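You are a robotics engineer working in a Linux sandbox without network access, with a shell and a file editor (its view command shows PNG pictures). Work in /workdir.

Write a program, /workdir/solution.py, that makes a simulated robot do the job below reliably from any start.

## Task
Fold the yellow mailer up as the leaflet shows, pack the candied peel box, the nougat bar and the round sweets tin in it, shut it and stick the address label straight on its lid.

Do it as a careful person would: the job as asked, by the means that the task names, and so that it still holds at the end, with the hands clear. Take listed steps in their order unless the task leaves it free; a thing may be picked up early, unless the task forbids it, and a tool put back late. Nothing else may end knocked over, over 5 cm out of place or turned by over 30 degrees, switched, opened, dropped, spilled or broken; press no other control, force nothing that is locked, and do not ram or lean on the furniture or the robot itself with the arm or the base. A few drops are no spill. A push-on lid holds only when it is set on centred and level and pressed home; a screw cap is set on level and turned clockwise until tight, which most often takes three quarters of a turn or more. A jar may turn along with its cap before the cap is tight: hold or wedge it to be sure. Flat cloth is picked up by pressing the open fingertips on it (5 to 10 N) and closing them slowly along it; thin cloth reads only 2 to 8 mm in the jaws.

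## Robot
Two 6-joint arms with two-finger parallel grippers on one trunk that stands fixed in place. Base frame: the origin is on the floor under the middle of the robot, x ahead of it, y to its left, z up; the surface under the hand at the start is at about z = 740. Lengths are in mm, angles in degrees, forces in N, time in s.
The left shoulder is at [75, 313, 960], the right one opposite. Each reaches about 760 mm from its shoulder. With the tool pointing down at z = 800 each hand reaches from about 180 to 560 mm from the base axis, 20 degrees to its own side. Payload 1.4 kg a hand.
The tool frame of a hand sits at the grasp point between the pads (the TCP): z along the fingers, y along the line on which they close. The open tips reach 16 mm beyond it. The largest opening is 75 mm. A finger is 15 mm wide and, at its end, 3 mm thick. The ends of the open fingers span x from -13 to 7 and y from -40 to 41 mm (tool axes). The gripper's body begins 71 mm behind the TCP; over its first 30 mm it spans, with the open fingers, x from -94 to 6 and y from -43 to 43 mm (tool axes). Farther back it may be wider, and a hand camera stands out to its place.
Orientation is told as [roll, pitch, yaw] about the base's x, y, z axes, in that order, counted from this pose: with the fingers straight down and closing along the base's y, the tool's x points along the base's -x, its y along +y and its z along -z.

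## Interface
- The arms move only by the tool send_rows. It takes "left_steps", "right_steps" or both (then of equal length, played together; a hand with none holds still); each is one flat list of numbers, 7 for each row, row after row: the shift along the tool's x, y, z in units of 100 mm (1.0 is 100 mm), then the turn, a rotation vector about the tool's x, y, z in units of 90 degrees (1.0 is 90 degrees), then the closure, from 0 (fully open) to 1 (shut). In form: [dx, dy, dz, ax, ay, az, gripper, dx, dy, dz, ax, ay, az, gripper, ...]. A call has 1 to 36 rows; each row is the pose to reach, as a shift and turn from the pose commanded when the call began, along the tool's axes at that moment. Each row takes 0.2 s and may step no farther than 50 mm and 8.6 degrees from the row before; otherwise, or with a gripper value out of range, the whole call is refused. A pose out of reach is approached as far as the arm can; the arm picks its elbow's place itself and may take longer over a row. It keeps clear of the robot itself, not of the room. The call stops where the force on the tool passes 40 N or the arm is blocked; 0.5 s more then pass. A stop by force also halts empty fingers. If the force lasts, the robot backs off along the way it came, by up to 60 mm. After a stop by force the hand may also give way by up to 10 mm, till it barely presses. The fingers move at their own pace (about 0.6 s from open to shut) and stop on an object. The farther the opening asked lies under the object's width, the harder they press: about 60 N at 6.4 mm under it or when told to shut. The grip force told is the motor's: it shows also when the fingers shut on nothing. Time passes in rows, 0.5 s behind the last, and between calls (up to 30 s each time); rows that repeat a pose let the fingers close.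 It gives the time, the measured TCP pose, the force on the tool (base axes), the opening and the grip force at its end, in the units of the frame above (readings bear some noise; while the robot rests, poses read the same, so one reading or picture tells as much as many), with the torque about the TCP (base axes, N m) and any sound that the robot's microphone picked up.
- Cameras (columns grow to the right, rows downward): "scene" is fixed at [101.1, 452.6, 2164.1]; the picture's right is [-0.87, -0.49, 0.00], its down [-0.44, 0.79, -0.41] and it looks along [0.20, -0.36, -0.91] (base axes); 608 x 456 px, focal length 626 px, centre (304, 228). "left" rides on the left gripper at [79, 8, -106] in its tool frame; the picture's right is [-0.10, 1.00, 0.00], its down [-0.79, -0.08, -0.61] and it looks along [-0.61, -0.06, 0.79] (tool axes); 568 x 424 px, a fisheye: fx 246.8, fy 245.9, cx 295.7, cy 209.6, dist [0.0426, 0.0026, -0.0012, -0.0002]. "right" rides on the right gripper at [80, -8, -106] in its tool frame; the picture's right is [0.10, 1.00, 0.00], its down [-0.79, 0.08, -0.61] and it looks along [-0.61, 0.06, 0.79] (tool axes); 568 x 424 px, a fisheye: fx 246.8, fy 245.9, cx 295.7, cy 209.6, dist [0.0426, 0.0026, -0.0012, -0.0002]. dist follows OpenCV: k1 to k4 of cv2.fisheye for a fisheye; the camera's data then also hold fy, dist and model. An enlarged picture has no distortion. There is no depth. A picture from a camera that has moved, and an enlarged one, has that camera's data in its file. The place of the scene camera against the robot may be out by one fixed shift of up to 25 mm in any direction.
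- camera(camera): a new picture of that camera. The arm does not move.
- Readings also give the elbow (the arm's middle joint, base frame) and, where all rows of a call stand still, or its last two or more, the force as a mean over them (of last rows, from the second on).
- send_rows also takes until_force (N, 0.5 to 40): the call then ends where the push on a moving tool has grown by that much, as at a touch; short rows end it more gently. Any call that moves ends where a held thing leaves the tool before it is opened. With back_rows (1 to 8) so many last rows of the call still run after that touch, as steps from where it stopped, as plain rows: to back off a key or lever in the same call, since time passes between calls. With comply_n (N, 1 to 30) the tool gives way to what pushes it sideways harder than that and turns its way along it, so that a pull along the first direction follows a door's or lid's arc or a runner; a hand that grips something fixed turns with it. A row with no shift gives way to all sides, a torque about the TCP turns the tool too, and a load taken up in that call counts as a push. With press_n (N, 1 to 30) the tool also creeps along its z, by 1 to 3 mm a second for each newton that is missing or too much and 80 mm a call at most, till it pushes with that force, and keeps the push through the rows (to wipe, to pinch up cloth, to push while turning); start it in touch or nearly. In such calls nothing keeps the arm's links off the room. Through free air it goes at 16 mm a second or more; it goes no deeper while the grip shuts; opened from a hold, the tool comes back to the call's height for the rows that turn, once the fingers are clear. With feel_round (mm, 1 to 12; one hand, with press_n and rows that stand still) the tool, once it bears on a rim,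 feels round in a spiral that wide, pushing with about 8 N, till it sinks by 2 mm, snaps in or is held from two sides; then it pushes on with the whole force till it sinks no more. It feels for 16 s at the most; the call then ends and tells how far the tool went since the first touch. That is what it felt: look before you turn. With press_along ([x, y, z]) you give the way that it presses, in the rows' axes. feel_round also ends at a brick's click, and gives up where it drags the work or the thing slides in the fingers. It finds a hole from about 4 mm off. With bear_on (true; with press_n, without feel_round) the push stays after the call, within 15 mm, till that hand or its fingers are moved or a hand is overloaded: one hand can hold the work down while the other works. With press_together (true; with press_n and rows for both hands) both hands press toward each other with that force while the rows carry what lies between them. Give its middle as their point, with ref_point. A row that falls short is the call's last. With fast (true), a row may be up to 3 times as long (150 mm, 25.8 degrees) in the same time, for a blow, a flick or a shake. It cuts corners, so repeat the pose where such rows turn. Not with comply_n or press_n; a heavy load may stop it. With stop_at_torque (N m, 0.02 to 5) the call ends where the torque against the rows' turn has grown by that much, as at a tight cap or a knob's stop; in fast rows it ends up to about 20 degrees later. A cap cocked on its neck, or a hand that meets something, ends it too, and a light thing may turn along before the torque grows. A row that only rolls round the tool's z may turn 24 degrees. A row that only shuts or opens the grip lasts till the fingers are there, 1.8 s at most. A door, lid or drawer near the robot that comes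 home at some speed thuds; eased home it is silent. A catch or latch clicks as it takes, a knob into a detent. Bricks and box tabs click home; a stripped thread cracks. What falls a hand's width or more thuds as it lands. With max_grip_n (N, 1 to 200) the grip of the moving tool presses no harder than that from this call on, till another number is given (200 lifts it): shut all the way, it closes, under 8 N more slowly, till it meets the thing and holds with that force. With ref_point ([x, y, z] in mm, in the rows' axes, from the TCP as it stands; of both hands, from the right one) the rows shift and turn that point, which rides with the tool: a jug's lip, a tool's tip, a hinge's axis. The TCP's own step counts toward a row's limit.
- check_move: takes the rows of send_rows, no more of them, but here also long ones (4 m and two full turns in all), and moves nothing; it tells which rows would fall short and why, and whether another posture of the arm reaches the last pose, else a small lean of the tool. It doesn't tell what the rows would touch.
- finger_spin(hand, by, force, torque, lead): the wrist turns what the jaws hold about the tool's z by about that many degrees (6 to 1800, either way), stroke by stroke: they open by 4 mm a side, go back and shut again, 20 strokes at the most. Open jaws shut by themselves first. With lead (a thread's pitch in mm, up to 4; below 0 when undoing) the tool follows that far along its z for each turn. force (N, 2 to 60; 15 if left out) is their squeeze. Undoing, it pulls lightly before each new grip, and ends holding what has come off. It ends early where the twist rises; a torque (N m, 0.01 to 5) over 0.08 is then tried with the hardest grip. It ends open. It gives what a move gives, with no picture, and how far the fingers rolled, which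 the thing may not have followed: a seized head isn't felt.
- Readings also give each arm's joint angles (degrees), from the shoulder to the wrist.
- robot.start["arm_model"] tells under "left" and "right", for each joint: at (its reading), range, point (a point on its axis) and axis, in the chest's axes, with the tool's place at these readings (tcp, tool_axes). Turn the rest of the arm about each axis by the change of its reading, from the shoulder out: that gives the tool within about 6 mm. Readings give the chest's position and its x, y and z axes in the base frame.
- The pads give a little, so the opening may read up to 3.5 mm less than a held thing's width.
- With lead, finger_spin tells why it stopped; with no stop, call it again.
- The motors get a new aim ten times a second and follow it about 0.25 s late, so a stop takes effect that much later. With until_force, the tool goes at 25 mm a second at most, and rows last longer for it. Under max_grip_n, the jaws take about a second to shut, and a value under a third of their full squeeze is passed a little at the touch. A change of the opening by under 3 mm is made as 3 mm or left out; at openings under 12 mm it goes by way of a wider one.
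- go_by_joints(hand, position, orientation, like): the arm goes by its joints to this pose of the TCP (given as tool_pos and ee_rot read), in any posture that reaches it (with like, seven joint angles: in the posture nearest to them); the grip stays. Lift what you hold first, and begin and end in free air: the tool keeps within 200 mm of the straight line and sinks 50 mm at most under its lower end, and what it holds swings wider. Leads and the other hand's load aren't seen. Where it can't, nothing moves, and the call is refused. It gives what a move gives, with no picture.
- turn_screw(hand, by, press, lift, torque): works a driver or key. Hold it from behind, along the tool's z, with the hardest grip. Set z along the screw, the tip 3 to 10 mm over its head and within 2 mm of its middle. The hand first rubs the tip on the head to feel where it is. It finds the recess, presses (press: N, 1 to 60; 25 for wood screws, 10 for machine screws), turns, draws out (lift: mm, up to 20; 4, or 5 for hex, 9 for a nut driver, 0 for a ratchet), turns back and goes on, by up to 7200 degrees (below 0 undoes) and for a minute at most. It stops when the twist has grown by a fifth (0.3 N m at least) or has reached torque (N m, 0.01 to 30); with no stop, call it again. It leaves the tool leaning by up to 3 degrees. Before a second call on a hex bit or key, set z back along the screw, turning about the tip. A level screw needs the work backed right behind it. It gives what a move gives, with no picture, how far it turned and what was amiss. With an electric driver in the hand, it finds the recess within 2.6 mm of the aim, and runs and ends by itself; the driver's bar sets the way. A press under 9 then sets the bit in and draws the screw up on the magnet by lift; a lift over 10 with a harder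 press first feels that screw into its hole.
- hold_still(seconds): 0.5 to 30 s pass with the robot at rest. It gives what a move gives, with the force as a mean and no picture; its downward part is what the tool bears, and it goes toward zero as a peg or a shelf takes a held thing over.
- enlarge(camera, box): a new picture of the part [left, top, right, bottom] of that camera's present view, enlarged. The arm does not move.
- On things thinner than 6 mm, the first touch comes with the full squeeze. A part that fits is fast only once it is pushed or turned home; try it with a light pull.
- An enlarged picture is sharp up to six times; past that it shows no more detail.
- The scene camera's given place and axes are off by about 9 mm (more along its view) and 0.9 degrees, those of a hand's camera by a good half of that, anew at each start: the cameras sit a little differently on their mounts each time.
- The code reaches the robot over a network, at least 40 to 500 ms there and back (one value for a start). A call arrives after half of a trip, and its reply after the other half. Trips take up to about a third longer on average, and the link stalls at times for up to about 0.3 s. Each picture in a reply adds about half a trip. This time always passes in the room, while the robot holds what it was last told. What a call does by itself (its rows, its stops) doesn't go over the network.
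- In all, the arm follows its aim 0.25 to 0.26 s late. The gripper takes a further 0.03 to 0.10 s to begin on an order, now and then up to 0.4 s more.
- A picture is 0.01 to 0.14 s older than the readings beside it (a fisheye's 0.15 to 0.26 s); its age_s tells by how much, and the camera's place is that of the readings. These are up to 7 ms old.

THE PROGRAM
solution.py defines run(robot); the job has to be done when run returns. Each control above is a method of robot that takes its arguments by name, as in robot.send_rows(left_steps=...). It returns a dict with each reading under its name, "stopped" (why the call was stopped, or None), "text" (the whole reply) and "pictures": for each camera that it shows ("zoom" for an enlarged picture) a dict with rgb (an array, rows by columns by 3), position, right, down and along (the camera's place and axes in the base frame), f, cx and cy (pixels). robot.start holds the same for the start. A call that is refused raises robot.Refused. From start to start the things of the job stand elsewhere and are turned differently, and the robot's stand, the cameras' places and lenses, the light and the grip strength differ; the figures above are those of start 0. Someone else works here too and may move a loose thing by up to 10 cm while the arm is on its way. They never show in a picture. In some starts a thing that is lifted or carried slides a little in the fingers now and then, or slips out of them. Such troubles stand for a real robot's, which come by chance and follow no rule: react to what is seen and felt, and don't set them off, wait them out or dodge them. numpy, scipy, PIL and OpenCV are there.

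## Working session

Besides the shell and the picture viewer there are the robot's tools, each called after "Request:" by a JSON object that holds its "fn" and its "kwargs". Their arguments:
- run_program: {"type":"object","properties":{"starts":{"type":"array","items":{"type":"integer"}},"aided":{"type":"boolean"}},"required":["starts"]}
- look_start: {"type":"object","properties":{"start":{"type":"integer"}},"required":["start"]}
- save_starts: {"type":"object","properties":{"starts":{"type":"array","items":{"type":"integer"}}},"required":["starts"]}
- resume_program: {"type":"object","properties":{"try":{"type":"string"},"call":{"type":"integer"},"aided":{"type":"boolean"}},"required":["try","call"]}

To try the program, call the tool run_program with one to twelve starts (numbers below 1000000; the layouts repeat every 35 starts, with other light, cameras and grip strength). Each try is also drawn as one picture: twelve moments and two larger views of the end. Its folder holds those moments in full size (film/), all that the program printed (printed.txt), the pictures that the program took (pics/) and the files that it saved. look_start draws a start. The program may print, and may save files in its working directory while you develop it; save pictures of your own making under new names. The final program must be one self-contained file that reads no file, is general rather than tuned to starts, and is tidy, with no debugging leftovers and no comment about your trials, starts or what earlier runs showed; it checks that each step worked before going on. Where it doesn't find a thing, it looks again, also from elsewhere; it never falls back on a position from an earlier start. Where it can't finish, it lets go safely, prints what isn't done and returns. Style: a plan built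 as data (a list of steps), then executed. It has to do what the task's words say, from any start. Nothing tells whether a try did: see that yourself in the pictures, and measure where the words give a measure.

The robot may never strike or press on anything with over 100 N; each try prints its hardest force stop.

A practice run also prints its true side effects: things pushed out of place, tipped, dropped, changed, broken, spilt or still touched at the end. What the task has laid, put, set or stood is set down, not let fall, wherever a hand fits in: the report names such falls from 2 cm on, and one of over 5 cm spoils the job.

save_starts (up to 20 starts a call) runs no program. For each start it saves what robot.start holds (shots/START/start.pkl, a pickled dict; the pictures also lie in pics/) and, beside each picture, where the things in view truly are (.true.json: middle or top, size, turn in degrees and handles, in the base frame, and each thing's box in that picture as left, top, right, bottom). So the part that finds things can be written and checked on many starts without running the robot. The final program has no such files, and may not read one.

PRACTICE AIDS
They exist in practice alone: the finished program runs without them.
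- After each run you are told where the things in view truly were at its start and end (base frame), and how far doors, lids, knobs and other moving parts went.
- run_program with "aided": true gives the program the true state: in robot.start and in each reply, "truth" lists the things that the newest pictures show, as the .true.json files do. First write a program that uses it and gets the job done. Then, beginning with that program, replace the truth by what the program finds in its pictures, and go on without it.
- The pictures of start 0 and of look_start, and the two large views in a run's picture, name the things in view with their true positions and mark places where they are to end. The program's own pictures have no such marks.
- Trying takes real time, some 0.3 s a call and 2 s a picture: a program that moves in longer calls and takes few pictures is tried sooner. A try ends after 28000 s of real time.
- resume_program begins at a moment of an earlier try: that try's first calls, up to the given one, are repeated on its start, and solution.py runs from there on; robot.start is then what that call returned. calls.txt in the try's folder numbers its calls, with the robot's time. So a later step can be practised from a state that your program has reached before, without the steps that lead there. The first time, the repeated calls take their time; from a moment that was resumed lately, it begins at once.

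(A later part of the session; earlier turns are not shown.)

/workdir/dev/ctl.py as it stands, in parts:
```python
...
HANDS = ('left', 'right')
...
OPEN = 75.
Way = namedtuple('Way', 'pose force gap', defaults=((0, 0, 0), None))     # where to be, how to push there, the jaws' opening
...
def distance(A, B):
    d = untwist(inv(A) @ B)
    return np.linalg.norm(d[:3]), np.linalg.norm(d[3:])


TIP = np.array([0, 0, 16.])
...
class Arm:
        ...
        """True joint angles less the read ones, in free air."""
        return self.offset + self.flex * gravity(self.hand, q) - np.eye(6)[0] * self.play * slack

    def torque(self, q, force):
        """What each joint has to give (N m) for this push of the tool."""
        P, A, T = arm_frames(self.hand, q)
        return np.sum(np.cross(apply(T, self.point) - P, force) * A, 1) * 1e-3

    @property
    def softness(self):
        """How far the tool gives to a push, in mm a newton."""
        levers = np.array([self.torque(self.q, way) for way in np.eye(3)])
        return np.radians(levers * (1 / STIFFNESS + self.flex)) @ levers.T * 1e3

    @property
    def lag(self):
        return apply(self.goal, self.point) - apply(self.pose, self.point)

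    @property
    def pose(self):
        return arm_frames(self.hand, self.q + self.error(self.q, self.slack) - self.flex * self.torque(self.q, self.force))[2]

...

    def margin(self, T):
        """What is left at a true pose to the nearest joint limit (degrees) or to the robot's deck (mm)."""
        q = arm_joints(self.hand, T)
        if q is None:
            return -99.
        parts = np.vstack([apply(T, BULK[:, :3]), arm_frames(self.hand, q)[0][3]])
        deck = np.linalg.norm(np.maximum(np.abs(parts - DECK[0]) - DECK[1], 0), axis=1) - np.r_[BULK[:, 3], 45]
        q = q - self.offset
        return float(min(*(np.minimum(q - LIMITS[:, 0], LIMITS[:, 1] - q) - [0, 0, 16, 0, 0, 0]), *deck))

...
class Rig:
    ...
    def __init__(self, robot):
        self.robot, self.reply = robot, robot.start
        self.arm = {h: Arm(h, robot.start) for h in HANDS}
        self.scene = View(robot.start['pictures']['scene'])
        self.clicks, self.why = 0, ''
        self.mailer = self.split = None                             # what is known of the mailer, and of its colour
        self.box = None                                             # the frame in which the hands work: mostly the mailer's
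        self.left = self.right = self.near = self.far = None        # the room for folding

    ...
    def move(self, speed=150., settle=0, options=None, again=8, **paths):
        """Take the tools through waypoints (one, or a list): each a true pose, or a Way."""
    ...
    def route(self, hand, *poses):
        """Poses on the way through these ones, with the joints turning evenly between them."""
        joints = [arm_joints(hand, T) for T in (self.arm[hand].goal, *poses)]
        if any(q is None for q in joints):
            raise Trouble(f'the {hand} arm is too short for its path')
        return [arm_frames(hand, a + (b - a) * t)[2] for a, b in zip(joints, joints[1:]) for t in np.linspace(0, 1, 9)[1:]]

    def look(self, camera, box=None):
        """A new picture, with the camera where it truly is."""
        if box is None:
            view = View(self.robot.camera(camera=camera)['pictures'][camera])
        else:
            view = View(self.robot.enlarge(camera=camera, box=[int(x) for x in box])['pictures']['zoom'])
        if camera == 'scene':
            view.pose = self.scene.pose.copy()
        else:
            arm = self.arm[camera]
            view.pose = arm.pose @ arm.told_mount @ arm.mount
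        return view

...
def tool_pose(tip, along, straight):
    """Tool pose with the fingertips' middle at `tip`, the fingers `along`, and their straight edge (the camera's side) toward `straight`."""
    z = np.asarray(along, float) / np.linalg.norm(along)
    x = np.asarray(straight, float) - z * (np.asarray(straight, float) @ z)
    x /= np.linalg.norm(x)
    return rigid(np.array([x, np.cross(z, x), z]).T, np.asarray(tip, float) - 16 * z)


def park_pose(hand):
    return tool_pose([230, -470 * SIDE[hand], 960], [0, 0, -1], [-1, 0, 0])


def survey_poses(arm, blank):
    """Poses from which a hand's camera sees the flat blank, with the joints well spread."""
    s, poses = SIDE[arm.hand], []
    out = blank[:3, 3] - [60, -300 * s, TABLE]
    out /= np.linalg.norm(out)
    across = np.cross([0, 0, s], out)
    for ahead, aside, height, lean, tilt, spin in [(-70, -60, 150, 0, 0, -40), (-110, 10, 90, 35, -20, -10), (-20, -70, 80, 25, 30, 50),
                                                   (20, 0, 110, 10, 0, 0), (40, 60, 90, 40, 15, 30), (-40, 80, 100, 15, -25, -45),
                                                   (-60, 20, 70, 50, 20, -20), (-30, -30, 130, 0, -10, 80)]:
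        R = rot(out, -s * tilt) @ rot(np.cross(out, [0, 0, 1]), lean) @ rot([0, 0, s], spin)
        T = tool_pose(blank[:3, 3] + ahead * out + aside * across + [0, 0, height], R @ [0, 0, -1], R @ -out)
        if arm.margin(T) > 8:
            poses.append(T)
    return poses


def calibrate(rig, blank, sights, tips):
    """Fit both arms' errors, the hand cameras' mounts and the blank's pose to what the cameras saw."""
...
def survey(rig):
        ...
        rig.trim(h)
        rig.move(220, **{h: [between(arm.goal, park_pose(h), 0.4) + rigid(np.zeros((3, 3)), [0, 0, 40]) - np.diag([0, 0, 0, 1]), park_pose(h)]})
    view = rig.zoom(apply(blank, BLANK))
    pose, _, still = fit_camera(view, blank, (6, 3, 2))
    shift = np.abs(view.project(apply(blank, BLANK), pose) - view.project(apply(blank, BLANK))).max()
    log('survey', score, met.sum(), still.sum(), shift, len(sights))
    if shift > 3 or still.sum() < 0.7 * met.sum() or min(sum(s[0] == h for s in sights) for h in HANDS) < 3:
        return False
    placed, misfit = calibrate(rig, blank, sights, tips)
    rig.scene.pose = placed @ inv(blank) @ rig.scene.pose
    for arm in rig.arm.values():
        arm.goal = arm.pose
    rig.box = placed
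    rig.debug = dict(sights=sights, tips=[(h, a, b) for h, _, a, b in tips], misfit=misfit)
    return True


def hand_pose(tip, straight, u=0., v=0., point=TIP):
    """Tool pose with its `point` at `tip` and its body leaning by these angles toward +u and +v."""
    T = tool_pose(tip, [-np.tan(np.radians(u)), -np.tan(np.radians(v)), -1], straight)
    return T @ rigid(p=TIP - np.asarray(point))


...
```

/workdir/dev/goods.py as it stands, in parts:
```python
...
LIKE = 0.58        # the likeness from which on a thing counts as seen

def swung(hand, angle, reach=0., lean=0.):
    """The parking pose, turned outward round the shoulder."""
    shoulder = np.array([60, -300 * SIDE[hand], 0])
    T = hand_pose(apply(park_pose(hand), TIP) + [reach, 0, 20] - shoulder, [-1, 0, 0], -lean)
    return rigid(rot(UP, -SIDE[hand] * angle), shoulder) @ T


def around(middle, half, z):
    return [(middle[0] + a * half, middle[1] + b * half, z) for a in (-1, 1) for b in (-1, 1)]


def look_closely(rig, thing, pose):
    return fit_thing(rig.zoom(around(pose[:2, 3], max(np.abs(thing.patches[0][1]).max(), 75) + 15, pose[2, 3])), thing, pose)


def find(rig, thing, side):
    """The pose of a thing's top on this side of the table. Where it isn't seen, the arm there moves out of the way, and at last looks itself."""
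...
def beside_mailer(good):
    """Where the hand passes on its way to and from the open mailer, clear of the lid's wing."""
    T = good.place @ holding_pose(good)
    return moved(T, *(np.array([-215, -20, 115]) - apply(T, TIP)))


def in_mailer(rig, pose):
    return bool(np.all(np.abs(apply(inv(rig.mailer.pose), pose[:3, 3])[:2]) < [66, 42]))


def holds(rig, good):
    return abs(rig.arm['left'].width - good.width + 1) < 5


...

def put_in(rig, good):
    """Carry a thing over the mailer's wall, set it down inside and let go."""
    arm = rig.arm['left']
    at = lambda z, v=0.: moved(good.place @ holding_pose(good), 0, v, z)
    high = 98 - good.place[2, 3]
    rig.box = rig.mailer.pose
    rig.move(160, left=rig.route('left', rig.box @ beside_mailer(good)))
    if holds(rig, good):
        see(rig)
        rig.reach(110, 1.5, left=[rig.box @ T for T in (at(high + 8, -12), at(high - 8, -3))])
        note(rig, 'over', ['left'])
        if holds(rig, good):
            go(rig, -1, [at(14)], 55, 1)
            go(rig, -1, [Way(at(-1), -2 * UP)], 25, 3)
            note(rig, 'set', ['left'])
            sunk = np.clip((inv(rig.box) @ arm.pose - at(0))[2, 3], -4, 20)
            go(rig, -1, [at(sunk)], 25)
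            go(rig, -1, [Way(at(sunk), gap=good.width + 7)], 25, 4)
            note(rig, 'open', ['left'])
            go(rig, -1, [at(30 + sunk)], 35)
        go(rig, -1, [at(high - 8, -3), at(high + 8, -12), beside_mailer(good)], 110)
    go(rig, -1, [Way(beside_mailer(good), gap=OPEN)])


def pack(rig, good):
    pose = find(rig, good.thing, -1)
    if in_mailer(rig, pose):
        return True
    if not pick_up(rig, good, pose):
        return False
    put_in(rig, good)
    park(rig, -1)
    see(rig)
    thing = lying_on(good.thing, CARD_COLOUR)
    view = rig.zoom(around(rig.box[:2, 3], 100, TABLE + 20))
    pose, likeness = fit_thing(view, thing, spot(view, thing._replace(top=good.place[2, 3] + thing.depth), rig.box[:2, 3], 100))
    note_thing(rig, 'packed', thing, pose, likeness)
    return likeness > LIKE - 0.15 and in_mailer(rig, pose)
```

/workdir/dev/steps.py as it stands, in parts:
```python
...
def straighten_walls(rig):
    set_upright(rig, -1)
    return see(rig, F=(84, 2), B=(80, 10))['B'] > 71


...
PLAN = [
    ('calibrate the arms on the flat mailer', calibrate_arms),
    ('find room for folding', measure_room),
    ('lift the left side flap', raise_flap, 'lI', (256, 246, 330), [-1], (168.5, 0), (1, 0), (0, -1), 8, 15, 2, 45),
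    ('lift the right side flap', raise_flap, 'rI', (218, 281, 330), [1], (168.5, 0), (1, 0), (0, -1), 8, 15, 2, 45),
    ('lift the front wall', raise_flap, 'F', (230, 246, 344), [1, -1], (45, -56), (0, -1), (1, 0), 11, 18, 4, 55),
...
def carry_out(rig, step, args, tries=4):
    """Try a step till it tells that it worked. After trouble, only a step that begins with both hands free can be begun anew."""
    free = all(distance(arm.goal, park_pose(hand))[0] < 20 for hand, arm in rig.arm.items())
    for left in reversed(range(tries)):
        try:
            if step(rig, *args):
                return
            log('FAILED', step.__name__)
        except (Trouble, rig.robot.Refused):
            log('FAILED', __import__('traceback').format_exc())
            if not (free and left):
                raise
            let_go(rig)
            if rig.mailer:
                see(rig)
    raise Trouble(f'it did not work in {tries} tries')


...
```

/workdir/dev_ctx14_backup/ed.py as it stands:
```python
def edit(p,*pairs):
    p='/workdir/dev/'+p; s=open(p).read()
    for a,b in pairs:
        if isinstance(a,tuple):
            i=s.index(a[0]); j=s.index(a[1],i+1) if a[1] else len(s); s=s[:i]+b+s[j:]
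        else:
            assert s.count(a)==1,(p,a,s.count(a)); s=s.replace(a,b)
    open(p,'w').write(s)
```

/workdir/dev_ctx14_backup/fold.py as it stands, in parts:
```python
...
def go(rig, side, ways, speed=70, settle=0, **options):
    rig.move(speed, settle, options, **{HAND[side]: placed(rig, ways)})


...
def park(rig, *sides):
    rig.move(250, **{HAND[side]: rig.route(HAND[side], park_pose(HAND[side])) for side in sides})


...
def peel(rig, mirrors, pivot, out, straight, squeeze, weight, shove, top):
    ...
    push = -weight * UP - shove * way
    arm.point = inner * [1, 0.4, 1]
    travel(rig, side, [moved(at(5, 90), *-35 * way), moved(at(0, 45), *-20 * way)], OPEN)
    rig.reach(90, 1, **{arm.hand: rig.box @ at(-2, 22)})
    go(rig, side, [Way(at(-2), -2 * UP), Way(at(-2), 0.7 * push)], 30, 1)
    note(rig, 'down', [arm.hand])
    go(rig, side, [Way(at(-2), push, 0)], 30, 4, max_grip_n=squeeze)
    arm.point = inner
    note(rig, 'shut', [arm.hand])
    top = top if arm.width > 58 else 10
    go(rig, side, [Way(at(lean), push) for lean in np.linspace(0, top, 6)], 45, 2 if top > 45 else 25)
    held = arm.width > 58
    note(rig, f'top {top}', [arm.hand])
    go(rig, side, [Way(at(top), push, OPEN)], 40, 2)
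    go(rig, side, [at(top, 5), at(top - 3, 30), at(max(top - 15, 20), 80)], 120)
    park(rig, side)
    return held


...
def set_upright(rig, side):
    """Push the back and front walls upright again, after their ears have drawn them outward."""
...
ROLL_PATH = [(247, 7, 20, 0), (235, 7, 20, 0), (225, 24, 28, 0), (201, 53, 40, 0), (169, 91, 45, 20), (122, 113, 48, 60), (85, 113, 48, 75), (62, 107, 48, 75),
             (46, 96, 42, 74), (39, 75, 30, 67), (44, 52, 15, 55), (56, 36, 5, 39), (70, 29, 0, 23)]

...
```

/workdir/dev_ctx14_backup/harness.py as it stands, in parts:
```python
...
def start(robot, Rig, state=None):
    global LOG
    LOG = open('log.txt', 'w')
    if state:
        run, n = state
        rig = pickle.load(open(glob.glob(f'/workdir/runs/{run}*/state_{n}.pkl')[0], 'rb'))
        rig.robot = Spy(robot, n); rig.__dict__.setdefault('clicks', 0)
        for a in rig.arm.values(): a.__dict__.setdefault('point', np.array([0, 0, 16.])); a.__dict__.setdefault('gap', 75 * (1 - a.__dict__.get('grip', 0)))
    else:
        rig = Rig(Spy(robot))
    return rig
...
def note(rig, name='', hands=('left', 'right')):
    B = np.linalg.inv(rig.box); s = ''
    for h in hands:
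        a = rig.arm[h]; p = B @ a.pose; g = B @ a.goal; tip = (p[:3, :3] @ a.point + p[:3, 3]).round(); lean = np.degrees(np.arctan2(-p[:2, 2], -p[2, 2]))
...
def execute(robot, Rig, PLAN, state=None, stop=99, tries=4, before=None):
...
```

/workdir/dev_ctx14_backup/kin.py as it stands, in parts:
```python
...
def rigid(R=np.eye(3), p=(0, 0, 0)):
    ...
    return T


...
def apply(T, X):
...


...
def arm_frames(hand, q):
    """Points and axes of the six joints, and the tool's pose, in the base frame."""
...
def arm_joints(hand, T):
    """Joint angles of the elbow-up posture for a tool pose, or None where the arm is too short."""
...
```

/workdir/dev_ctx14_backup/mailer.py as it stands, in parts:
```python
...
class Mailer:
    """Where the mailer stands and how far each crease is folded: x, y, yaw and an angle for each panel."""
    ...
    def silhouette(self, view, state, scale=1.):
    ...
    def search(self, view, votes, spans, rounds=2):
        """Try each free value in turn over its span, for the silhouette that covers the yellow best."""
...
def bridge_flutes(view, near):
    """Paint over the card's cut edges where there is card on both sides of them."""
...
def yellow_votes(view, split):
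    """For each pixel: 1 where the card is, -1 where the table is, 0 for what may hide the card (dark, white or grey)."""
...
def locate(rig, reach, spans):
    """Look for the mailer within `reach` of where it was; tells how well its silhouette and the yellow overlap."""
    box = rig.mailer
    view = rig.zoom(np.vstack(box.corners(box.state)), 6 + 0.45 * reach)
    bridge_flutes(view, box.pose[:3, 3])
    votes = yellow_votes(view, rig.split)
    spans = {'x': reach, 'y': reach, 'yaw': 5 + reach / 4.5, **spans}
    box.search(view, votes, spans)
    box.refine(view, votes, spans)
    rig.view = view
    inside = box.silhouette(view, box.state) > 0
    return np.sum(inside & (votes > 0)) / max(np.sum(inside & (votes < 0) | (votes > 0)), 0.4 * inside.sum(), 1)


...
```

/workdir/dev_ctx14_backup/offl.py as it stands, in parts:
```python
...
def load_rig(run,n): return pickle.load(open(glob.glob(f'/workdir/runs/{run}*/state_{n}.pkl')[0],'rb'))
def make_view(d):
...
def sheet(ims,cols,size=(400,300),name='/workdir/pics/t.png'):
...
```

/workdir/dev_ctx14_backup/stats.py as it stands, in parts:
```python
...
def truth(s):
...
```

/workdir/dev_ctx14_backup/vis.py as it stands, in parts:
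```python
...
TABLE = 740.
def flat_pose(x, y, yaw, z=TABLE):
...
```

View /workdir/runs/075_start40/peel.png

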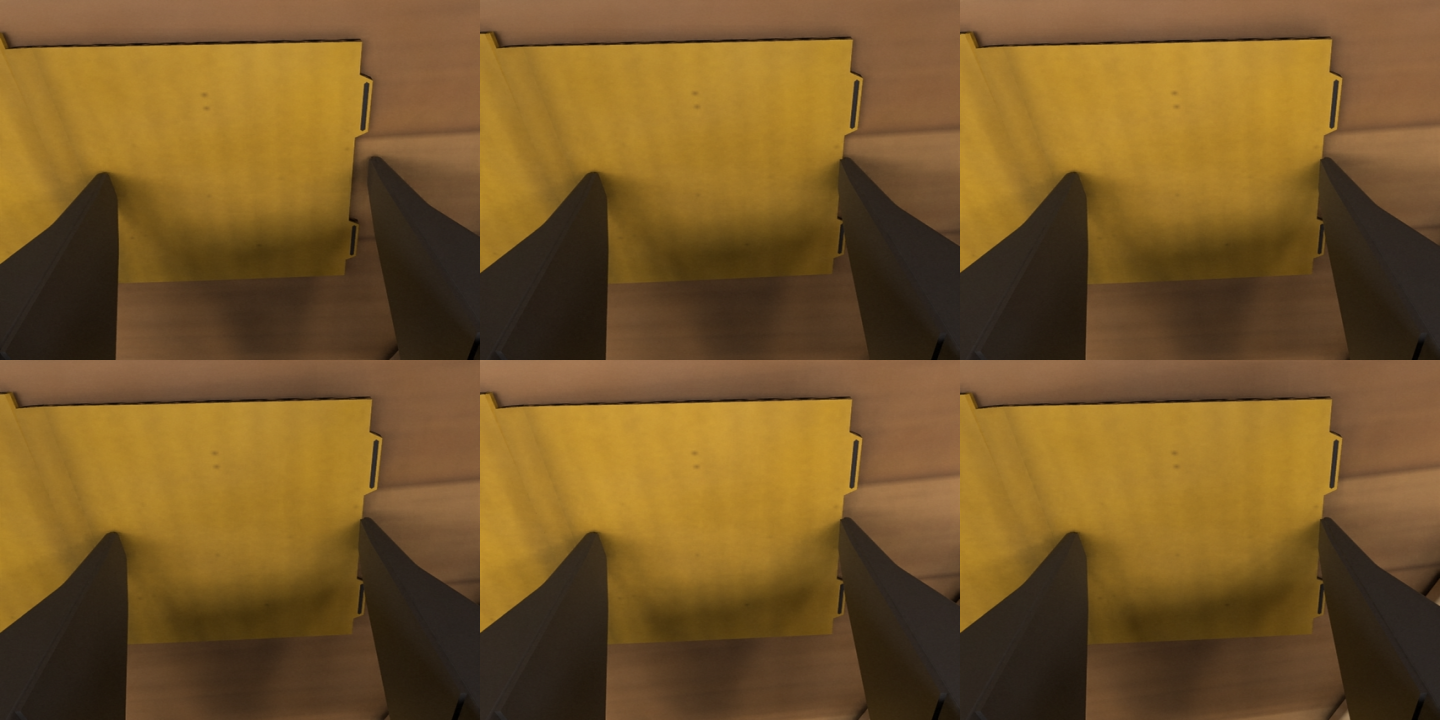

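```bash
cd /workdir; sed -n '/^== 13 /,$p' runs/073_start49/log.txt | grep -v "^  \(  \|File\)\| bend " | sed -E 's/ l[IOT]=[0-9.]+| l[fb]e=[0-9.]+| l:\(-[0-9]+,[-0-9,]+\) e\([-0-9,]+\) L\([-0-9,]+\) w[0-9.]+ f[0-9]+//g; s/; the commanded.*//' | cut -c1-150 | head -48
```

```text
== 13 roll and lock the left side wall call 259 t=549.4 B=87 F=88 box=405,14,-89,t0 lid=8.0
   miss 260 {'right': array([ 7.,  4., 10.])}
269 ear off r:(172,12,85) e(-3,12,0) L(50,-10) w0.0 f3 | F=88 box=405,14,-90,t0 rI=30 
271 SEE 0.94 x=405 y=9 yaw=-91 F=87 rfe=70 | B=87 F=88 box=405,14,-90,t0 lid=8.0 rfe=92
ear rfe 0.03257277 0.2761525
== 14 fold the right front ear in call 272 t=570.9 B=87 F=88 box=405,14,-90,t0 lid=8.0 rfe=92
284 ear off r:(174,8,77) e(-1,8,-8) L(49,-8) w0.0 f2 | F=88 box=405,14,-90,t0 rI=30 
286 SEE 0.93 x=405 y=8 yaw=-92 B=84 rbe=80 | B=87 F=88 box=405,14,-90,t0 lid=8.1 rfe=92
ear rbe 0.040305153 0.24263069
== 15 fold the right back ear in call 287 t=596.4 B=87 F=88 box=405,14,-90,t0 lid=8.1 rfe=92
291 roll r:(143,-5,88) e(1,-1,-3) L(48,-30) w60.3 f3 | box=405,14,-90,t0 rI=67 rO=39 rT=12 rfe=92 
292 roll r:(86,-6,82) e(-1,-2,3) L(49,-29) w75.0 f4 | box=405,14,-90,t0 rI=72 rO=68 rT=11 rbe=94 rfe=92 
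293 roll r:(70,4,65) e(2,8,7) L(31,-32) w67.1 f6 | box=405,14,-90,t0 rI=88 rO=85 rT=11 rbe=94 rfe=92 
294 roll r:(62,26,71) e(-13,30,37) L(13,-34) w47.2 f23 | box=418,23,-85,t4 rI=125 rO=78 rT=-8.9 rbe=96 rfe=97 
295 roll r:(58,30,75) e(-24,34,46) L(10,-35) w46.3 f25 | box=421,25,-83,t5 rI=124 rO=79 rT=-8.0 rbe=97 rfe=99 
297 press 3 0 0.0 r:(63,-4,122) e(-22,37,45) L(12,-35) w42.8 f24 | box=429,30,-79,t2 rI=124 rO=83 rT=-5.6 rbe=104 rfe=106 
298 press 3 14 0.0 r:(63,-4,121) e(-22,37,44) L(11,-35) w42.7 f24 | box=430,30,-79,t1 rI=123 rO=83 rT=-4.6 rbe=102 rfe=104 
299 press 3 43.599999999999994 0.0 r:(58,-5,113) e(-26,36,36) L(9,-38) w44.0 f13 | box=430,31,-79,t0 rI=120 rO=88 rbe=113 rfe=93 
   !300 send_rows stopped in row 3 (right hand): the held thing left the tool
302 press 20 None 0.0 r:(71,-38,77) e(-14,3,0) L(4,-29) w42.4 f18 | box=420,22,-86,t1 rI=138 rO=90 rT=17 rbe=90 rfe=90 
303 press 29 43.599999999999994 0.0 r:(70,-38,74) e(-14,3,-3) L(4,-28) w42.4 f27 | box=420,22,-86,t1 rI=138 rO=90 rT=18 rbe=90 rfe=90 
304 press 32 43.599999999999994 0.0 r:(70,-38,74) e(-14,3,-3) L(4,-28) w42.4 f28 | box=420,22,-86,t1 rI=138 rO=90 rT=18 rbe=90 rfe=90 
305 press 33 43.599999999999994 0.0 r:(70,-38,74) e(-14,3,-3) L(4,-28) w42.3 f32 | box=420,21,-86,t1 rI=138 rO=90 rT=18 rbe=90 rfe=90 
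306 press 32 43.599999999999994 0.0 r:(70,-38,73) e(-14,3,-4) L(4,-28) w42.3 f31 | box=420,21,-86,t1 rI=137 rO=90 rT=18 rbe=90 rfe=90 
307 press 32 13 0.0 r:(72,-40,72) e(-12,1,-5) L(4,-28) w23.2 f31 | box=420,21,-86,t1 rI=126 rO=90 rT=42 rbe=90 rfe=91 
308 press 32 13 0.0 r:(72,-40,72) e(-12,1,-5) L(4,-28) w23.2 f33 | box=420,21,-86,t1 rI=126 rO=90 rT=42 rbe=90 rfe=91 
309 press 31 42.8 0.0 r:(79,-43,72) e(-6,-2,-5) L(3,-27) w43.0 f31 | box=420,21,-86,t1 rI=128 rO=90 rT=41 rbe=90 rfe=90 
310 press 31 42.8 0.0 r:(80,-42,72) e(-4,-1,-5) L(3,-26) w43.3 f30 | box=420,21,-86,t1 rI=128 rO=90 rT=41 rbe=90 rfe=90 
311 press 32 13 0.0 r:(74,-42,71) e(-10,-1,-6) L(5,-26) w24.9 f31 | box=419,21,-86,t1 rI=118 rO=90 rT=49 rbe=91 rfe=92 
312 press 32 13 0.0 r:(74,-42,71) e(-10,-1,-6) L(5,-26) w24.6 f33 | box=419,21,-86,t1 rI=119 rO=90 rT=48 rbe=91 rfe=92 
313 press 31 0 0.0 r:(74,-42,71) e(-10,-1,-6) L(5,-26) w24.5 f32 | box=419,21,-86,t1 rI=120 rO=90 rT=47 rbe=91 rfe=92 
314 press 31 0 0.0 r:(74,-42,71) e(-10,-1,-6) L(5,-26) w24.4 f31 | box=419,20,-86,t1 rI=120 rO=90 rT=47 rbe=91 rfe=91 
315 press 30 13 0.0 r:(74,-42,71) e(-10,-1,-6) L(4,-26) w24.2 f29 | box=419,20,-86,t1 rI=122 rO=90 rT=46 rbe=91 rfe=91 
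316 press 32 13 0.0 r:(74,-42,71) e(-10,-1,-6) L(4,-26) w23.9 f32 | box=419,20,-86,t1 rI=122 rO=90 rT=46 rbe=91 rfe=91 
317 press 3 None 0.0 r:(78,-42,76) e(-6,-1,-1) L(2,-26) w18.3 f1 | box=419,20,-86,t1 rI=126 rO=90 rT=46 rbe=90 rfe=90 
318 press 3 0 0.0 r:(80,-42,77) e(-4,-1,0) L(1,-26) w11.8 f4 | box=419,19,-86,t1 rI=121 rO=90 rT=57 rbe=90 rfe=90 
319 press 3 14 0.0 r:(82,-42,76) e(-2,-1,-1) L(1,-26) w14.4 f4 | box=418,19,-86,t1 rI=122 rO=90 rT=55 rbe=90 rfe=90 
320 press 3 12.200000000000001 0.0 r:(82,-42,76) e(-2,-1,-1) L(1,-26) w12.0 f5 | box=418,19,-86,t1 rI=121 rO=90 rT=57 rbe=90 rfe=90 
321 press 20 None 0.0 r:(81,-42,74) e(-4,-1,-3) L(2,-27) w11.9 f20 | box=418,18,-86,t1 rI=120 rO=90 rT=58 rbe=90 rfe=90 
322 press 31 12.200000000000001 0.0 r:(80,-43,69) e(-4,-2,-8) L(1,-27) w11.3 f30 | box=418,18,-86,t1 rI=107 rO=90 rT=73 rbe=90 rfe=90 
323 press 33 12.200000000000001 0.0 r:(80,-43,69) e(-4,-2,-8) L(1,-27) w11.3 f32 | box=418,18,-87,t1 rI=107 rO=90 rT=73 rbe=90 rfe=90 
324 press 33 12.200000000000001 0.0 r:(80,-43,69) e(-4,-2,-8) L(1,-27) w11.3 f33 | box=418,18,-87,t1 rI=107 rO=90 rT=73 rbe=90 rfe=90 
325 press 34 12.200000000000001 0.0 r:(80,-43,69) e(-4,-2,-8) L(1,-27) w11.3 f32 | box=418,18,-87,t1 rI=106 rO=90 rT=73 rbe=90 rfe=90 
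326 press 34 13 0.0 r:(80,-43,69) e(-4,-2,-8) L(2,-27) w11.3 f33 | box=417,18,-87,t1 rI=106 rO=90 rT=73 rbe=90 rfe=90 
327 press 34 13 0.0 r:(80,-43,69) e(-4,-2,-8) L(2,-27) w11.3 f34 | box=417,18,-87,t1 rI=106 rO=90 rT=73 rbe=90 rfe=90 
328 press 33 11.8 0.0 r:(80,-43,69) e(-4,-2,-8) L(1,-27) w11.3 f34 | box=417,18,-87,t1 rI=106 rO=90 rT=73 rbe=90 rfe=90 
329 press 33 11.8 0.0 r:(81,-43,69) e(-4,-2,-8) L(1,-27) w11.3 f32 | box=417,18,-87,t1 rI=106 rO=90 rT=73 rbe=90 rfe=90 
330 press 33 13 0.0 r:(81,-43,69) e(-4,-2,-8) L(1,-27) w11.3 f34 | box=417,18,-87,t1 rI=106 rO=90 rT=73 rbe=90 rfe=90 
```

```bash
cd /workdir; cat > rolls.py <<'E'
import re,glob,sys
for side in 'lr':
  for f in sorted(glob.glob(f'runs/{sys.argv[1]}*/log.txt')):
    L=[l for l in open(f) if f' roll {side}:' in l][:5]
    g=lambda l,k:(re.search(side+k+r'=([-\d.]+)',l) or [0,'0'])[1]
    if L: print(side,f[5:-8].replace('start',''),' | '.join(f"{g(l,'O')},{g(l,'T')},{g(l,'I')}" for l in L),re.search(r'e\(.*?\)',L[2])[0],re.search(r'e\(.*?\)',L[3])[0])
E
python3 rolls.py 07[23]
```

```text
l 072_1 56,9.4,41 | 80,12,48 | 91,15,76 | 90,11,130 | 90,31,127 e(2,4,6) e(3,5,8)
l 072_11 58,9.5,40 | 90,9.2,40 | 90,15,83 | 90,12,133 | 90,41,124 e(2,-1,3) e(1,-1,1)
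l 072_15 56,10,42 | 81,12,48 | 91,14,80 | 90,10,133 | 90,41,123 e(3,-2,4) e(3,1,4)
l 072_17 54,10,42 | 79,12,51 | 89,13,84 | 90,11,133 | 90,42,122 e(3,-1,4) e(5,2,5)
l 072_18 54,9.5,47 | 80,11,54 | 90,14,83 | 90,10,134 | 90,38,126 e(3,-1,4) e(3,0,2)
l 072_19 54,10,42 | 82,12,48 | 90,13,84 | 90,11,134 | 90,38,126 e(3,-1,3) e(2,1,3)
l 072_3 59,9.3,40 | 86,10,44 | 90,15,84 | 90,13,132 | 90,36,127 e(3,-1,3) e(2,0,3)
l 072_4 56,9.9,41 | 85,10,43 | 90,14,83 | 90,10,134 | 90,39,125 e(4,-4,3) e(2,-3,2)
l 072_8 60,8.7,34 | 90,9.7,35 | 91,22,73 | 90,20,126 | 90,38,125 e(2,-1,4) e(2,1,4)
l 073_35 59,9.2,36 | 90,9.5,37 | 91,27,68 | 89,24,124 | 90,34,128 e(4,-1,4) e(3,1,2)
l 073_36 51,9.4,50 | 73,12,61 | 90,13,81 | 90,11,133 | 90,39,124 e(2,-1,3) e(3,1,2)
l 073_37 61,8.7,34 | 90,8.9,35 | 91,42,54 | 90,63,86 | 89,63,104 e(2,0,2) e(1,3,4)
l 073_40 51,10,42 | 82,11,45 | 90,14,83 | 90,12,133 | 90,37,126 e(2,-1,4) e(2,1,4)
l 073_44 57,9.3,39 | 88,9.4,40 | 90,18,82 | 90,15,132 | 90,38,125 e(3,-1,1) e(1,-0,-0)
l 073_49 61,8.7,34 | 90,9.5,36 | 90,27,70 | 89,24,123 | 90,37,127 e(3,-1,3) e(1,1,2)
l 073_51 55,10,41 | 82,12,46 | 90,13,88 | 90,11,132 | 90,42,123 e(5,-4,-0) e(5,-1,3)
l 073_52 56,9.8,41 | 85,11,45 | 91,16,80 | 90,13,130 | 90,39,124 e(3,-3,3) e(4,0,4)
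l 073_53 57,9.4,40 | 89,9.5,41 | 90,16,81 | 90,14,132 | 90,35,127 e(4,-1,3) e(2,-0,1)
l 073_54 56,9.2,40 | 83,11,45 | 90,13,84 | 90,11,132 | 90,34,127 e(1,0,4) e(2,2,4)
r 072_11 59,9.4,36 | 90,8.7,34 | 90,18,75 | 89,15,129 | 90,28,133 e(-5,3,5) e(-3,5,4)
r 072_15 55,9.9,41 | 81,12,49 | 89,13,86 | 89,10,135 | 90,28,133 e(-1,0,2) e(-1,3,3)
r 072_18 59,9.2,39 | 88,10,42 | 90,17,80 | 89,14,133 | 90,27,134 e(-3,0,4) e(-0,1,2)
r 072_19 58,9.5,40 | 85,10,43 | 90,14,81 | 89,10,133 | 90,28,133 e(-4,-4,4) e(-3,-0,4)
r 072_3 54,10,43 | 79,12,51 | 90,14,82 | 89,10,135 | 90,29,132 e(-4,-1,6) e(-4,1,3)
r 072_4 57,10,41 | 88,9.8,40 | 90,14,81 | 90,8.7,138 | 90,28,133 e(-3,2,4) e(1,3,3)
r 072_8 56,10,43 | 84,11,47 | 90,15,80 | 89,12,133 | 90,32,131 e(-4,-1,6) e(-2,1,2)
r 073_35 55,9.7,41 | 84,10,44 | 90,14,85 | 90,12,136 | 90,29,133 e(-3,-1,3) e(-1,1,2)
r 073_36 52,10,46 | 79,12,52 | 90,14,84 | 89,10,135 | 90,30,132 e(-5,-1,3) e(-3,1,2)
r 073_37 56,9.7,42 | 82,12,49 | 90,13,86 | 90,10,138 | 90,30,132 e(-4,1,2) e(-2,4,1)
r 073_40 61,9.2,36 | 90,9.7,37 | 90,16,81 | 89,14,130 | 90,26,134 e(-5,1,3) e(-3,2,4)
r 073_44 63,8.8,31 | 90,11,35 | 90,27,65 | 88,24,120 | 90,25,134 e(-5,1,7) e(-3,3,5)
r 073_49 39,12,67 | 68,11,72 | 85,11,88 | 78,-8.9,125 | 79,-8.0,124 e(2,8,7) e(-13,30,37)
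r 073_51 60,8.9,39 | 88,10,43 | 90,18,80 | 89,15,130 | 90,32,131 e(-3,0,3) e(-2,1,2)
r 073_52 56,10,42 | 84,12,47 | 90,14,80 | 89,10,133 | 90,25,134 e(-4,-0,5) e(-3,1,3)
r 073_53 59,9.4,40 | 89,9.3,41 | 90,16,81 | 89,13,134 | 90,29,133 e(-3,-1,4) e(-1,1,2)
r 073_54 56,9.9,42 | 82,12,47 | 90,14,82 | 89,11,134 | 90,27,133 e(-3,-3,4) e(-3,1,4)
```

```bash
cd /workdir; cat > /tmp/e.py <<'E'
import sys; sys.path.insert(0,'/workdir/dev')
from ed import edit
edit('goods.py',(("def swung(","def around("),""),
("""    \"\"\"Carry a thing over the mailer's wall, set it down inside and let go.\"\"\"
    arm = rig.arm['left']
""","""    \"\"\"Carry a thing over the mailer's wall, set it down inside and let go; tells whether it was felt to get there.\"\"\"
    arm, arrived = rig.arm['left'], False
"""),
("""            go(rig, -1, [at(sunk)], 25)
""","""            go(rig, -1, [at(sunk)], 25)
            arrived = holds(rig, good) and sunk < 15
"""),
("""    go(rig, -1, [Way(beside_mailer(good), gap=OPEN)])
""","""    go(rig, -1, [Way(beside_mailer(good), gap=OPEN)])
    return arrived
"""),
("    put_in(rig, good)\n","    arrived = put_in(rig, good)\n"),
("    return likeness > LIKE - 0.15 and in_mailer(rig, pose)","    return in_mailer(rig, pose) if likeness > LIKE - 0.15 else arrived"))
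edit('ctl.py',("""def survey_poses(""","""def swung(hand, angle, reach=0., lean=0.):
    \"\"\"The parking pose, turned outward round the shoulder.\"\"\"
    shoulder = np.array([60, -300 * SIDE[hand], 0])
    T = hand_pose(apply(park_pose(hand), TIP) + [reach, 0, 20] - shoulder, [-1, 0, 0], -lean)
    return rigid(rot([0, 0, 1], -SIDE[hand] * angle), shoulder) @ T


def hiding(hand, T, eye):
    \"\"\"How much of an arm with its tool at T lies between an eye and the middle of the table.\"\"\"
    joints = np.vstack([arm_frames(hand, arm_joints(hand, T))[0], T[:3, 3]])
    rays = np.vstack([np.linspace(a, b, 6) for a, b in zip(joints, joints[1:])]) - eye
    shadows = eye[:2] + rays[:, :2] * (TABLE - eye[2]) / rays[:, 2:]
    return np.sum(np.all(np.abs(shadows - [400, 0]) < [220, 270], axis=1))


def survey_poses("""),
("""        self.clicks, self.why = 0, ''
""","""        self.swing = {h: min((0, 25, 50), key=lambda angle: hiding(h, swung(h, angle), self.scene.pose[:3, 3])) for h in HANDS}
        self.clicks, self.why = 0, ''
"""),
("""        \"\"\"A new picture, with the camera where it truly is.\"\"\"
""","""        \"\"\"A new picture, with the camera where it truly is. A parked arm that is in the scene camera's way swings aside for it.\"\"\"
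        aside = [h for h in HANDS if camera == 'scene' and self.swing[h] and self.arm[h].parked]
        if aside:
            self.move(250, 2, **{h: self.route(h, swung(h, self.swing[h])) for h in aside})
"""),
("""        if camera == 'scene':
            view.pose =""","""        if aside:
            self.move(250, **{h: self.route(h, park_pose(h)) for h in aside})
        if camera == 'scene':
            view.pose ="""),
("""    def margin(self, T):""","""    @property
    def parked(self):
        return distance(self.goal, park_pose(self.hand))[0] < 15

    def margin(self, T):"""),
("""        R = rot(out, -s * tilt) @ rot(np.cross(out, [0, 0, 1]), lean) @ rot([0, 0, s], spin)
        T = tool_pose(blank[:3, 3] + ahead * out + aside * across + [0, 0, height], R @ [0, 0, -1], R @ -out)
        if arm.margin(T) > 8:
            poses.append(T)
""","""        R = rot(out, -s * tilt) @ rot(np.cross(out, [0, 0, 1]), lean) @ rot([0, 0, s], spin)
        tip = blank[:3, 3] + ahead * out + aside * across + [0, 0, height]
        nearer = (tool_pose(tip - back * out, R @ [0, 0, -1], R @ -out) for back in (0, 30, 60))
        poses += [T for T in nearer if arm.margin(T) > 8][:1]
"""),
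("""    placed, misfit = calibrate(rig, blank, sights, tips)
""","""    placed, misfit = calibrate(rig, blank, sights, tips)
    if misfit.max() > 12:
        placed, misfit = calibrate(rig, blank, [sight for sight, off in zip(sights, misfit) if off < 12], tips)
"""))
edit('steps.py',("all(distance(arm.goal, park_pose(hand))[0] < 20 for hand, arm in rig.arm.items())","all(arm.parked for arm in rig.arm.values())"))
edit('fold.py',("""    note(rig, 'shut', [arm.hand])
    top = top if arm.width > 58 else 10
    go(rig, side, [Way(at(lean), push) for lean in np.linspace(0, top, 6)], 45, 2 if top > 45 else 25)
    held = arm.width > 58
""","""    note(rig, 'shut', [arm.hand])
    for lean in (-0.5, 1, 3):       # slowly, for the outer finger only gets to the edge once it comes free of the table
        go(rig, side, [Way(at(lean), push)], 6, 1)
    note(rig, 'edge', [arm.hand])
    top = top if arm.width > 55 else 10
    go(rig, side, [Way(at(lean), push) for lean in np.linspace(5, top, 6)], 45, 2 if top > 45 else 25)
    held = top > 10 and arm.width > 45
"""),
("(46, 96, 42, 74), (39, 75, 30, 67), (44, 52, 15, 55), (56, 36, 5, 39)","(42, 96, 42, 68), (37, 75, 30, 60), (43, 52, 15, 49), (56, 36, 5, 36)"))
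edit('harness.py',("rig.__dict__.setdefault('clicks', 0)","rig.__dict__.setdefault('clicks', 0); rig.__dict__.setdefault('swing', dict(left=0, right=0))"))
E
python3 /tmp/e.py; cat > /tmp/s1.py <<'E'
import sys,json; sys.path.insert(0,'/workdir/dev')
from steps import *
from offl import *
import stats
rig=load_rig('073_start40',47)
for a in rig.arm.values(): a.offset=np.zeros(6)
out=[]
for s in range(20):
    t=stats.truth(s); t=t['yellow mailer'] if isinstance(t,dict) else [x for x in t if x['name']=='yellow mailer'][0]
    b=flat_pose(*t['centre'][:2],t['yaw'])
    out.append(tuple(len(survey_poses(rig.arm[h],b)) for h in HANDS))
print(out)
print([tuple(len(survey_poses(rig.arm[h],flat_pose(x,y,-90))) for h in HANDS) for x in (290,380,470) for y in (-170,0,170)])
for s in list(range(20))+[35,36,37,39,40,43,44,49,51,52,53,54]:
    f=glob.glob(f'shots/{s}/pics/*scene.json') or glob.glob(f'runs/073_start{s}/pics/000_scene.json')
    e=np.array(json.load(open(f[0]))['position']); r=[int(hiding(h,swung(h,a),e)) for h in HANDS for a in (0,25,50)]
    if any(r): print(s,r)
ims=[]
for f in sorted(glob.glob('runs/073_start51/see_*.pkl'))[16:23:3]:
    d,st,_,split,_=pickle.load(open(f,'rb')); v=make_view(d); m=Mailer(np.eye(4)); m.state=st
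    bridge_flutes(v,m.pose[:3,3]); vo=yellow_votes(v,split); ins=m.silhouette(v,st)>0
    ims+=[v.rgb,np.dstack([(vo>0)*255,ins*160,(vo<0)*255]).astype(np.uint8)]
sheet(ims[::2]+ims[1::2],3,(360,270))
E
python3 /tmp/s1.py
```

```text
[(8, 8), (8, 6), (8, 7), (8, 8), (6, 5), (6, 8), (6, 6), (8, 8), (8, 8), (8, 8), (8, 8), (6, 6), (8, 6), (6, 8), (8, 8), (6, 6), (6, 6), (6, 6), (8, 8), (7, 7)]
[(5, 4), (5, 5), (4, 5), (5, 6), (7, 7), (6, 5), (5, 8), (8, 8), (8, 5)]
51 [24, 12, 6, 0, 0, 0]
```

View /workdir/pics/t.png

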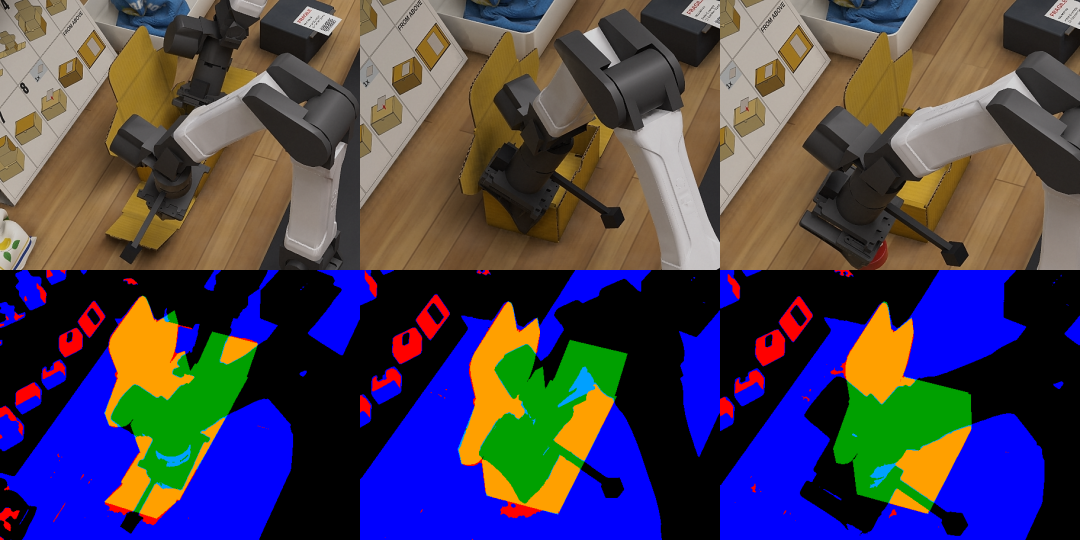

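```bash
cd /workdir; python3 - <<'E'
import sys; sys.path.insert(0,'/workdir/dev')
from ed import edit
edit('mailer.py',("""    return np.sum(inside & (votes > 0)) / max(np.sum(inside & (votes < 0) | (votes > 0)), 0.4 * inside.sum(), 1)
""","""    patches = cv2.connectedComponents((votes > 0).astype(np.uint8))[1]
    card = np.isin(patches, patches[inside & (votes > 0)])
    return np.sum(inside & card) / max(np.sum(inside & (votes < 0) | card), 0.3 * inside.sum(), 1)
"""))
edit('steps.py',("    set_upright(rig, -1)\n","    set_upright(rig, -1)\n    park(rig, -1)\n"))
E
cat > solution.py <<'E'
import sys; sys.path.insert(0,'/workdir/dev')
from steps import *
from harness import execute
def run(robot):
    execute(robot,Rig,PLAN,state=('073_start49',287),stop=17)
E
seq 0 4 19 | xargs -P 8 -n 1 python3 dev/dryall.py 2 40 2>&1 | cut -c1-100 | tail -22; grep -h "passed its limit" runs/073*/log.txt | cut -c1-150; grep -B3 -A2 "passed its limit" runs/073_start54/log.txt | cut -c1-130
```

```text
16 604 1012s grip 174.03034053303713 Grip(side=1, turn=-30, camera=1, taking=72, laying=36) 0 | [29]
0 609 1008s [4] mr=7@peel:159 | grip 108.55 Grip(side=1, turn=15, camera=-1, taking=30, laying=36) 2
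4 610 1038s [7] ml=7@push_away:227 | [12] ml=2@set_upright:288 | grip 110.05361045068506 Grip(side=-
12 533 1044s [2] ml=7@peel:159 | grip 113.05 Grip(side=1, turn=15, camera=-1, taking=48, laying=36) 
8 546 1049s grip 106.3 Grip(side=1, turn=0, camera=-1, taking=24, laying=42) 28 | grip 88.5 Grip(sid
   !156 send_rows stopped in row 1 (left hand): the force on the tool passed its limit at 40 N (the readings are from after the stop); the commanded p
   !107 send_rows stopped in row 1 (right hand): the force on the tool passed its limit at 40 N (the readings are from after the stop); the commanded 
   !17 send_rows stopped in row 13 (left hand): the force on the tool passed its limit at 49 N (the readings are from after the stop) (hand on the rob
   !95 send_rows stopped in row 1 (right hand): the force on the tool passed its limit at 40 N (the readings are from after the stop); the commanded p
   !17 send_rows stopped in row 13 (left hand): the force on the tool passed its limit at 49 N (the readings are from after the st
   !18 send_rows stopped in row 1 (left hand): the arm was blocked (hand on the robot's body); the commanded pose is now the measu
survey 0.37234246730804443 288 289 0.25767354200669956 14
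--
91 down r:(48,-82,4) e(3,-3,2) L(-1,-1) w74.7 f17 | box=354,19,-89,t0 rI=23 
92 shut r:(47,-55,5) e(2,1,2) L(-1,-3) w65.4 f21 | box=353,19,-89,t0 rI=23 
94 top 40 r:(52,-59,8) e(7,-3,5) L(-3,40) w65.4 f22 | F=41 box=353,19,-89,t0 rI=23 
   !95 send_rows stopped in row 1 (right hand): the force on the tool passed its limit at 40 N (the readings are from after the st
99 SEE 0.97 x=345 y=5 yaw=-91 F=19 | box=353,17,-89,t0 lI=22 rI=23
== 4 lift the front wall call 99 t=191.0 box=353,17,-89,t0 lI=22 rI=23
```

Request:
{"fn": "resume_program", "kwargs": {"try": "073_start49", "call": 287, "aided": true}}

```text
start 49: the program ran to its end; ended at 645 s after 23 calls; force stops 2, the hardest at 41 N; side effects: none; picture: runs/076_start49/film.png
truly, at the start (base frame, mm): yellow mailer middle [435.0, -54.0, 741.0], turned -87.0 degrees; candied peel box middle [536.0, 330.0, 757.0], turned -19.0 degrees; yellow mailer inside top [439.0, -54.0, 743.0], turned -87.0 degrees; nougat bar middle [556.0, 408.0, 757.0], turned -12.0 degrees; round sweets tin middle [516.0, 253.0, 757.0], turned -15.0 degrees; address label middle [438.0, -421.0, 815.0], turned -90.0 degrees; label feeder middle [481.0, -421.0, 777.0], turned -90.0 degrees; yellow mailer right inner wall middle [446.0, -258.0, 741.0], turned to 0.0 degrees (shut 90.0, open 0.0); yellow mailer right wall top middle [444.0, -219.0, 741.0], turned to 0.0 degrees (shut 90.0, open 0.0); yellow mailer right front ear middle [352.0, -168.0, 741.0], turned to -0.0 degrees (shut 90.0, open 0.0); yellow mailer right outer wall middle [442.0, -179.0, 741.0], turned to -0.0 degrees (shut 90.0, open 0.0); order board middle [536.0, 330.0, 744.0], turned -15.0 degrees; yellow mailer right back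 ear middle [530.0, -158.0, 741.0], turned to 0.0 degrees (shut 90.0, open 0.0); blue t-shirt middle [741.0, -400.0, 776.0], its own corners (two of the hem, then the upper outer ends) [[662.0, -405.0, 745.0], [734.0, -397.0, 745.0], [790.0, -499.0, 745.0], [686.0, -323.0, 745.0]], the middle of its top edge [825.0, -423.0, 749.0], 20% lying open; t-shirt basket middle [738.0, -410.0, 775.0], turned -90.0 degrees
truly, at the end (base frame, mm): yellow mailer middle [418.0, 30.0, 741.0], turned -90.0 degrees; candied peel box middle [536.0, 330.0, 757.0], turned -19.0 degrees; yellow mailer inside top [422.0, 30.0, 743.0], turned -90.0 degrees; nougat bar middle [556.0, 408.0, 757.0], turned -12.0 degrees; round sweets tin middle [516.0, 253.0, 757.0], turned -15.0 degrees; address label middle [438.0, -421.0, 815.0], turned -90.0 degrees; label feeder middle [481.0, -421.0, 777.0], turned -90.0 degrees; yellow mailer right inner wall middle [417.0, -135.0, 827.0], turned to 19.8 degrees (shut 90.0, open 0.0); order board middle [536.0, 330.0, 744.0], turned -15.0 degrees; yellow mailer left lid wing middle [467.0, 133.0, 865.0], turned to 1.2 degrees (shut 90.0, open 0.0); yellow mailer right wall top middle [417.0, -115.0, 793.0], turned to -0.3 degrees (shut 90.0, open 0.0); yellow mailer left wall top middle [419.0, 115.0, 815.0], turned to 87.4 degrees (shut 90.0, open 0.0); yellow mailer left front ear middle [388.0, 115.0, 777.0], turned to 89.5 degrees (shut 90.0, open 0.0); yellow mailer left outer wall middle [419.0, 118.0, 778.0], turned to 89.6 degrees (shut 90.0, open 0.0)
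truly, parts that move: yellow mailer right inner wall turns from 90 (shut) to 0 (open) degrees: 0 at the start, -0.1 to 67.5 on the way, 19.8 at the end; yellow mailer right wall top turns from 90 (shut) to 0 (open) degrees: 0 at the start, -3.3 to 11.3 on the way, -0.3 at the end; yellow mailer right front ear turns from 90 (shut) to 0 (open) degrees: -0 at the start, -6.4 to 163.4 on the way, 92.5 at the end; yellow mailer right outer wall turns from 90 (shut) to 0 (open) degrees: -0 at the start, -0 to 90.4 on the way, 69.8 at the end; yellow mailer right back ear turns from 90 (shut) to 0 (open) degrees: 0 at the start, -1 to 167.1 on the way, 167.1 at the end; yellow mailer left inner wall turns from 90 (shut) to 0 (open) degrees: 0 at the start, 0 to 127 on the way, 92.1 at the end; yellow mailer left front ear turns from 90 (shut) to 0 (open) degrees: -0 at the start, -6.4 to 172 on the way, 89.5 at the end; yellow mailer front wall turns from 90 (shut) to 0 (open) degrees: 0 at the start, 0 to 139.3 on the way, 88 at the end
stopped 16 Trouble('a hand met something in its way')
```

```bash
cd /workdir; cat > lr.sh <<'E'
grep -v "^  \(  \|File\)\| bend " $1/log.txt | sed -E 's/ l[IOT]=[0-9.]+| l[fb]e=[0-9.]+//g; s/\(the readings.*//; s/; the commanded.*//' | cut -c1-150 | sed -n "${2:-1},${3:-14}p"
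E
sh lr.sh runs/076_start49 1 10; grep "!1[78] " runs/073_start54/log.txt; grep -c . runs/073_start49/log.txt; grep "rI=" runs/073_start49/log.txt | grep "^==" | sed -E 's/box=\S+//' | cut -c1-120 | head -14
```

```text
293 roll r:(142,-4,94) e(-0,0,3) L(48,-30) w60.3 f2 | F=88 box=405,14,-90,t0 rI=68 rO=38 rT=11 
294 roll r:(105,11,90) e(18,15,11) L(47,-33) w75.0 f19 | box=411,22,-87,t0 rI=35 rO=50 rfe=92 
295 roll r:(52,12,100) e(-11,16,40) L(36,-35) w59.4 f18 | box=414,26,-86,t0 rI=19 rO=90 rfe=93 
296 roll r:(60,17,84) e(-14,21,50) L(8,-36) w36.3 f28 | box=414,26,-86,t0 rI=23 rO=90 rT=-3.3 rfe=93 
297 roll r:(63,18,83) e(-19,22,54) L(4,-36) w25.9 f28 | box=414,26,-86,t0 rI=20 rO=90 rfe=93 
   !299 send_rows stopped in row 2 (right hand): the force on the tool passed its limit at 40 N 
   !301 send_rows stopped in row 25 (right hand): the force on the tool passed its limit at 41 N 
FAILED Traceback (most recent call last):
ctl.Trouble: a hand met something in its way

   !17 send_rows stopped in row 13 (left hand): the force on the tool passed its limit at 49 N (the readings are from after the stop) (hand on the robot's body); the commanded pose is now the measured one []
   !18 send_rows stopped in row 1 (left hand): the arm was blocked (hand on the robot's body); the commanded pose is now the measured one []
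234
== 3 lift the right side flap call 100 t=181.7  lI=19 rI=33
== 4 lift the front wall call 113 t=210.3 F=22  lI=19 rI=33
== 5 lift the back wall call 126 t=236.5 F=22  lI=19 rI=33
== 6 fold the back wall up call 143 t=298.9  lI=19 rI=32
== 7 make room at the front wall call 152 t=315.6 F=22  rI=30
== 8 fold the front wall up call 166 t=370.6 F=83  rI=30
== 9 hold the base down call 169 t=380.6 B=77 F=83  lid=14 rI=30
== 10 fold the left front ear in call 184 t=405.2 B=77 F=66  lfe=98 lid=14 rI=30
== 11 fold the left back ear in call 217 t=459.3 B=61 F=67  lfe=98 lid=11 rI=30
== 12 set the walls upright call 226 t=482.9 B=82 F=83  lI=19 rI=30
== stopped call 374 t=761.9  lI=88 lO=90 lT=92 lbe=90 lfe=90 rI=113 rO=90 rT=67 rbe=90 rfe=90
```

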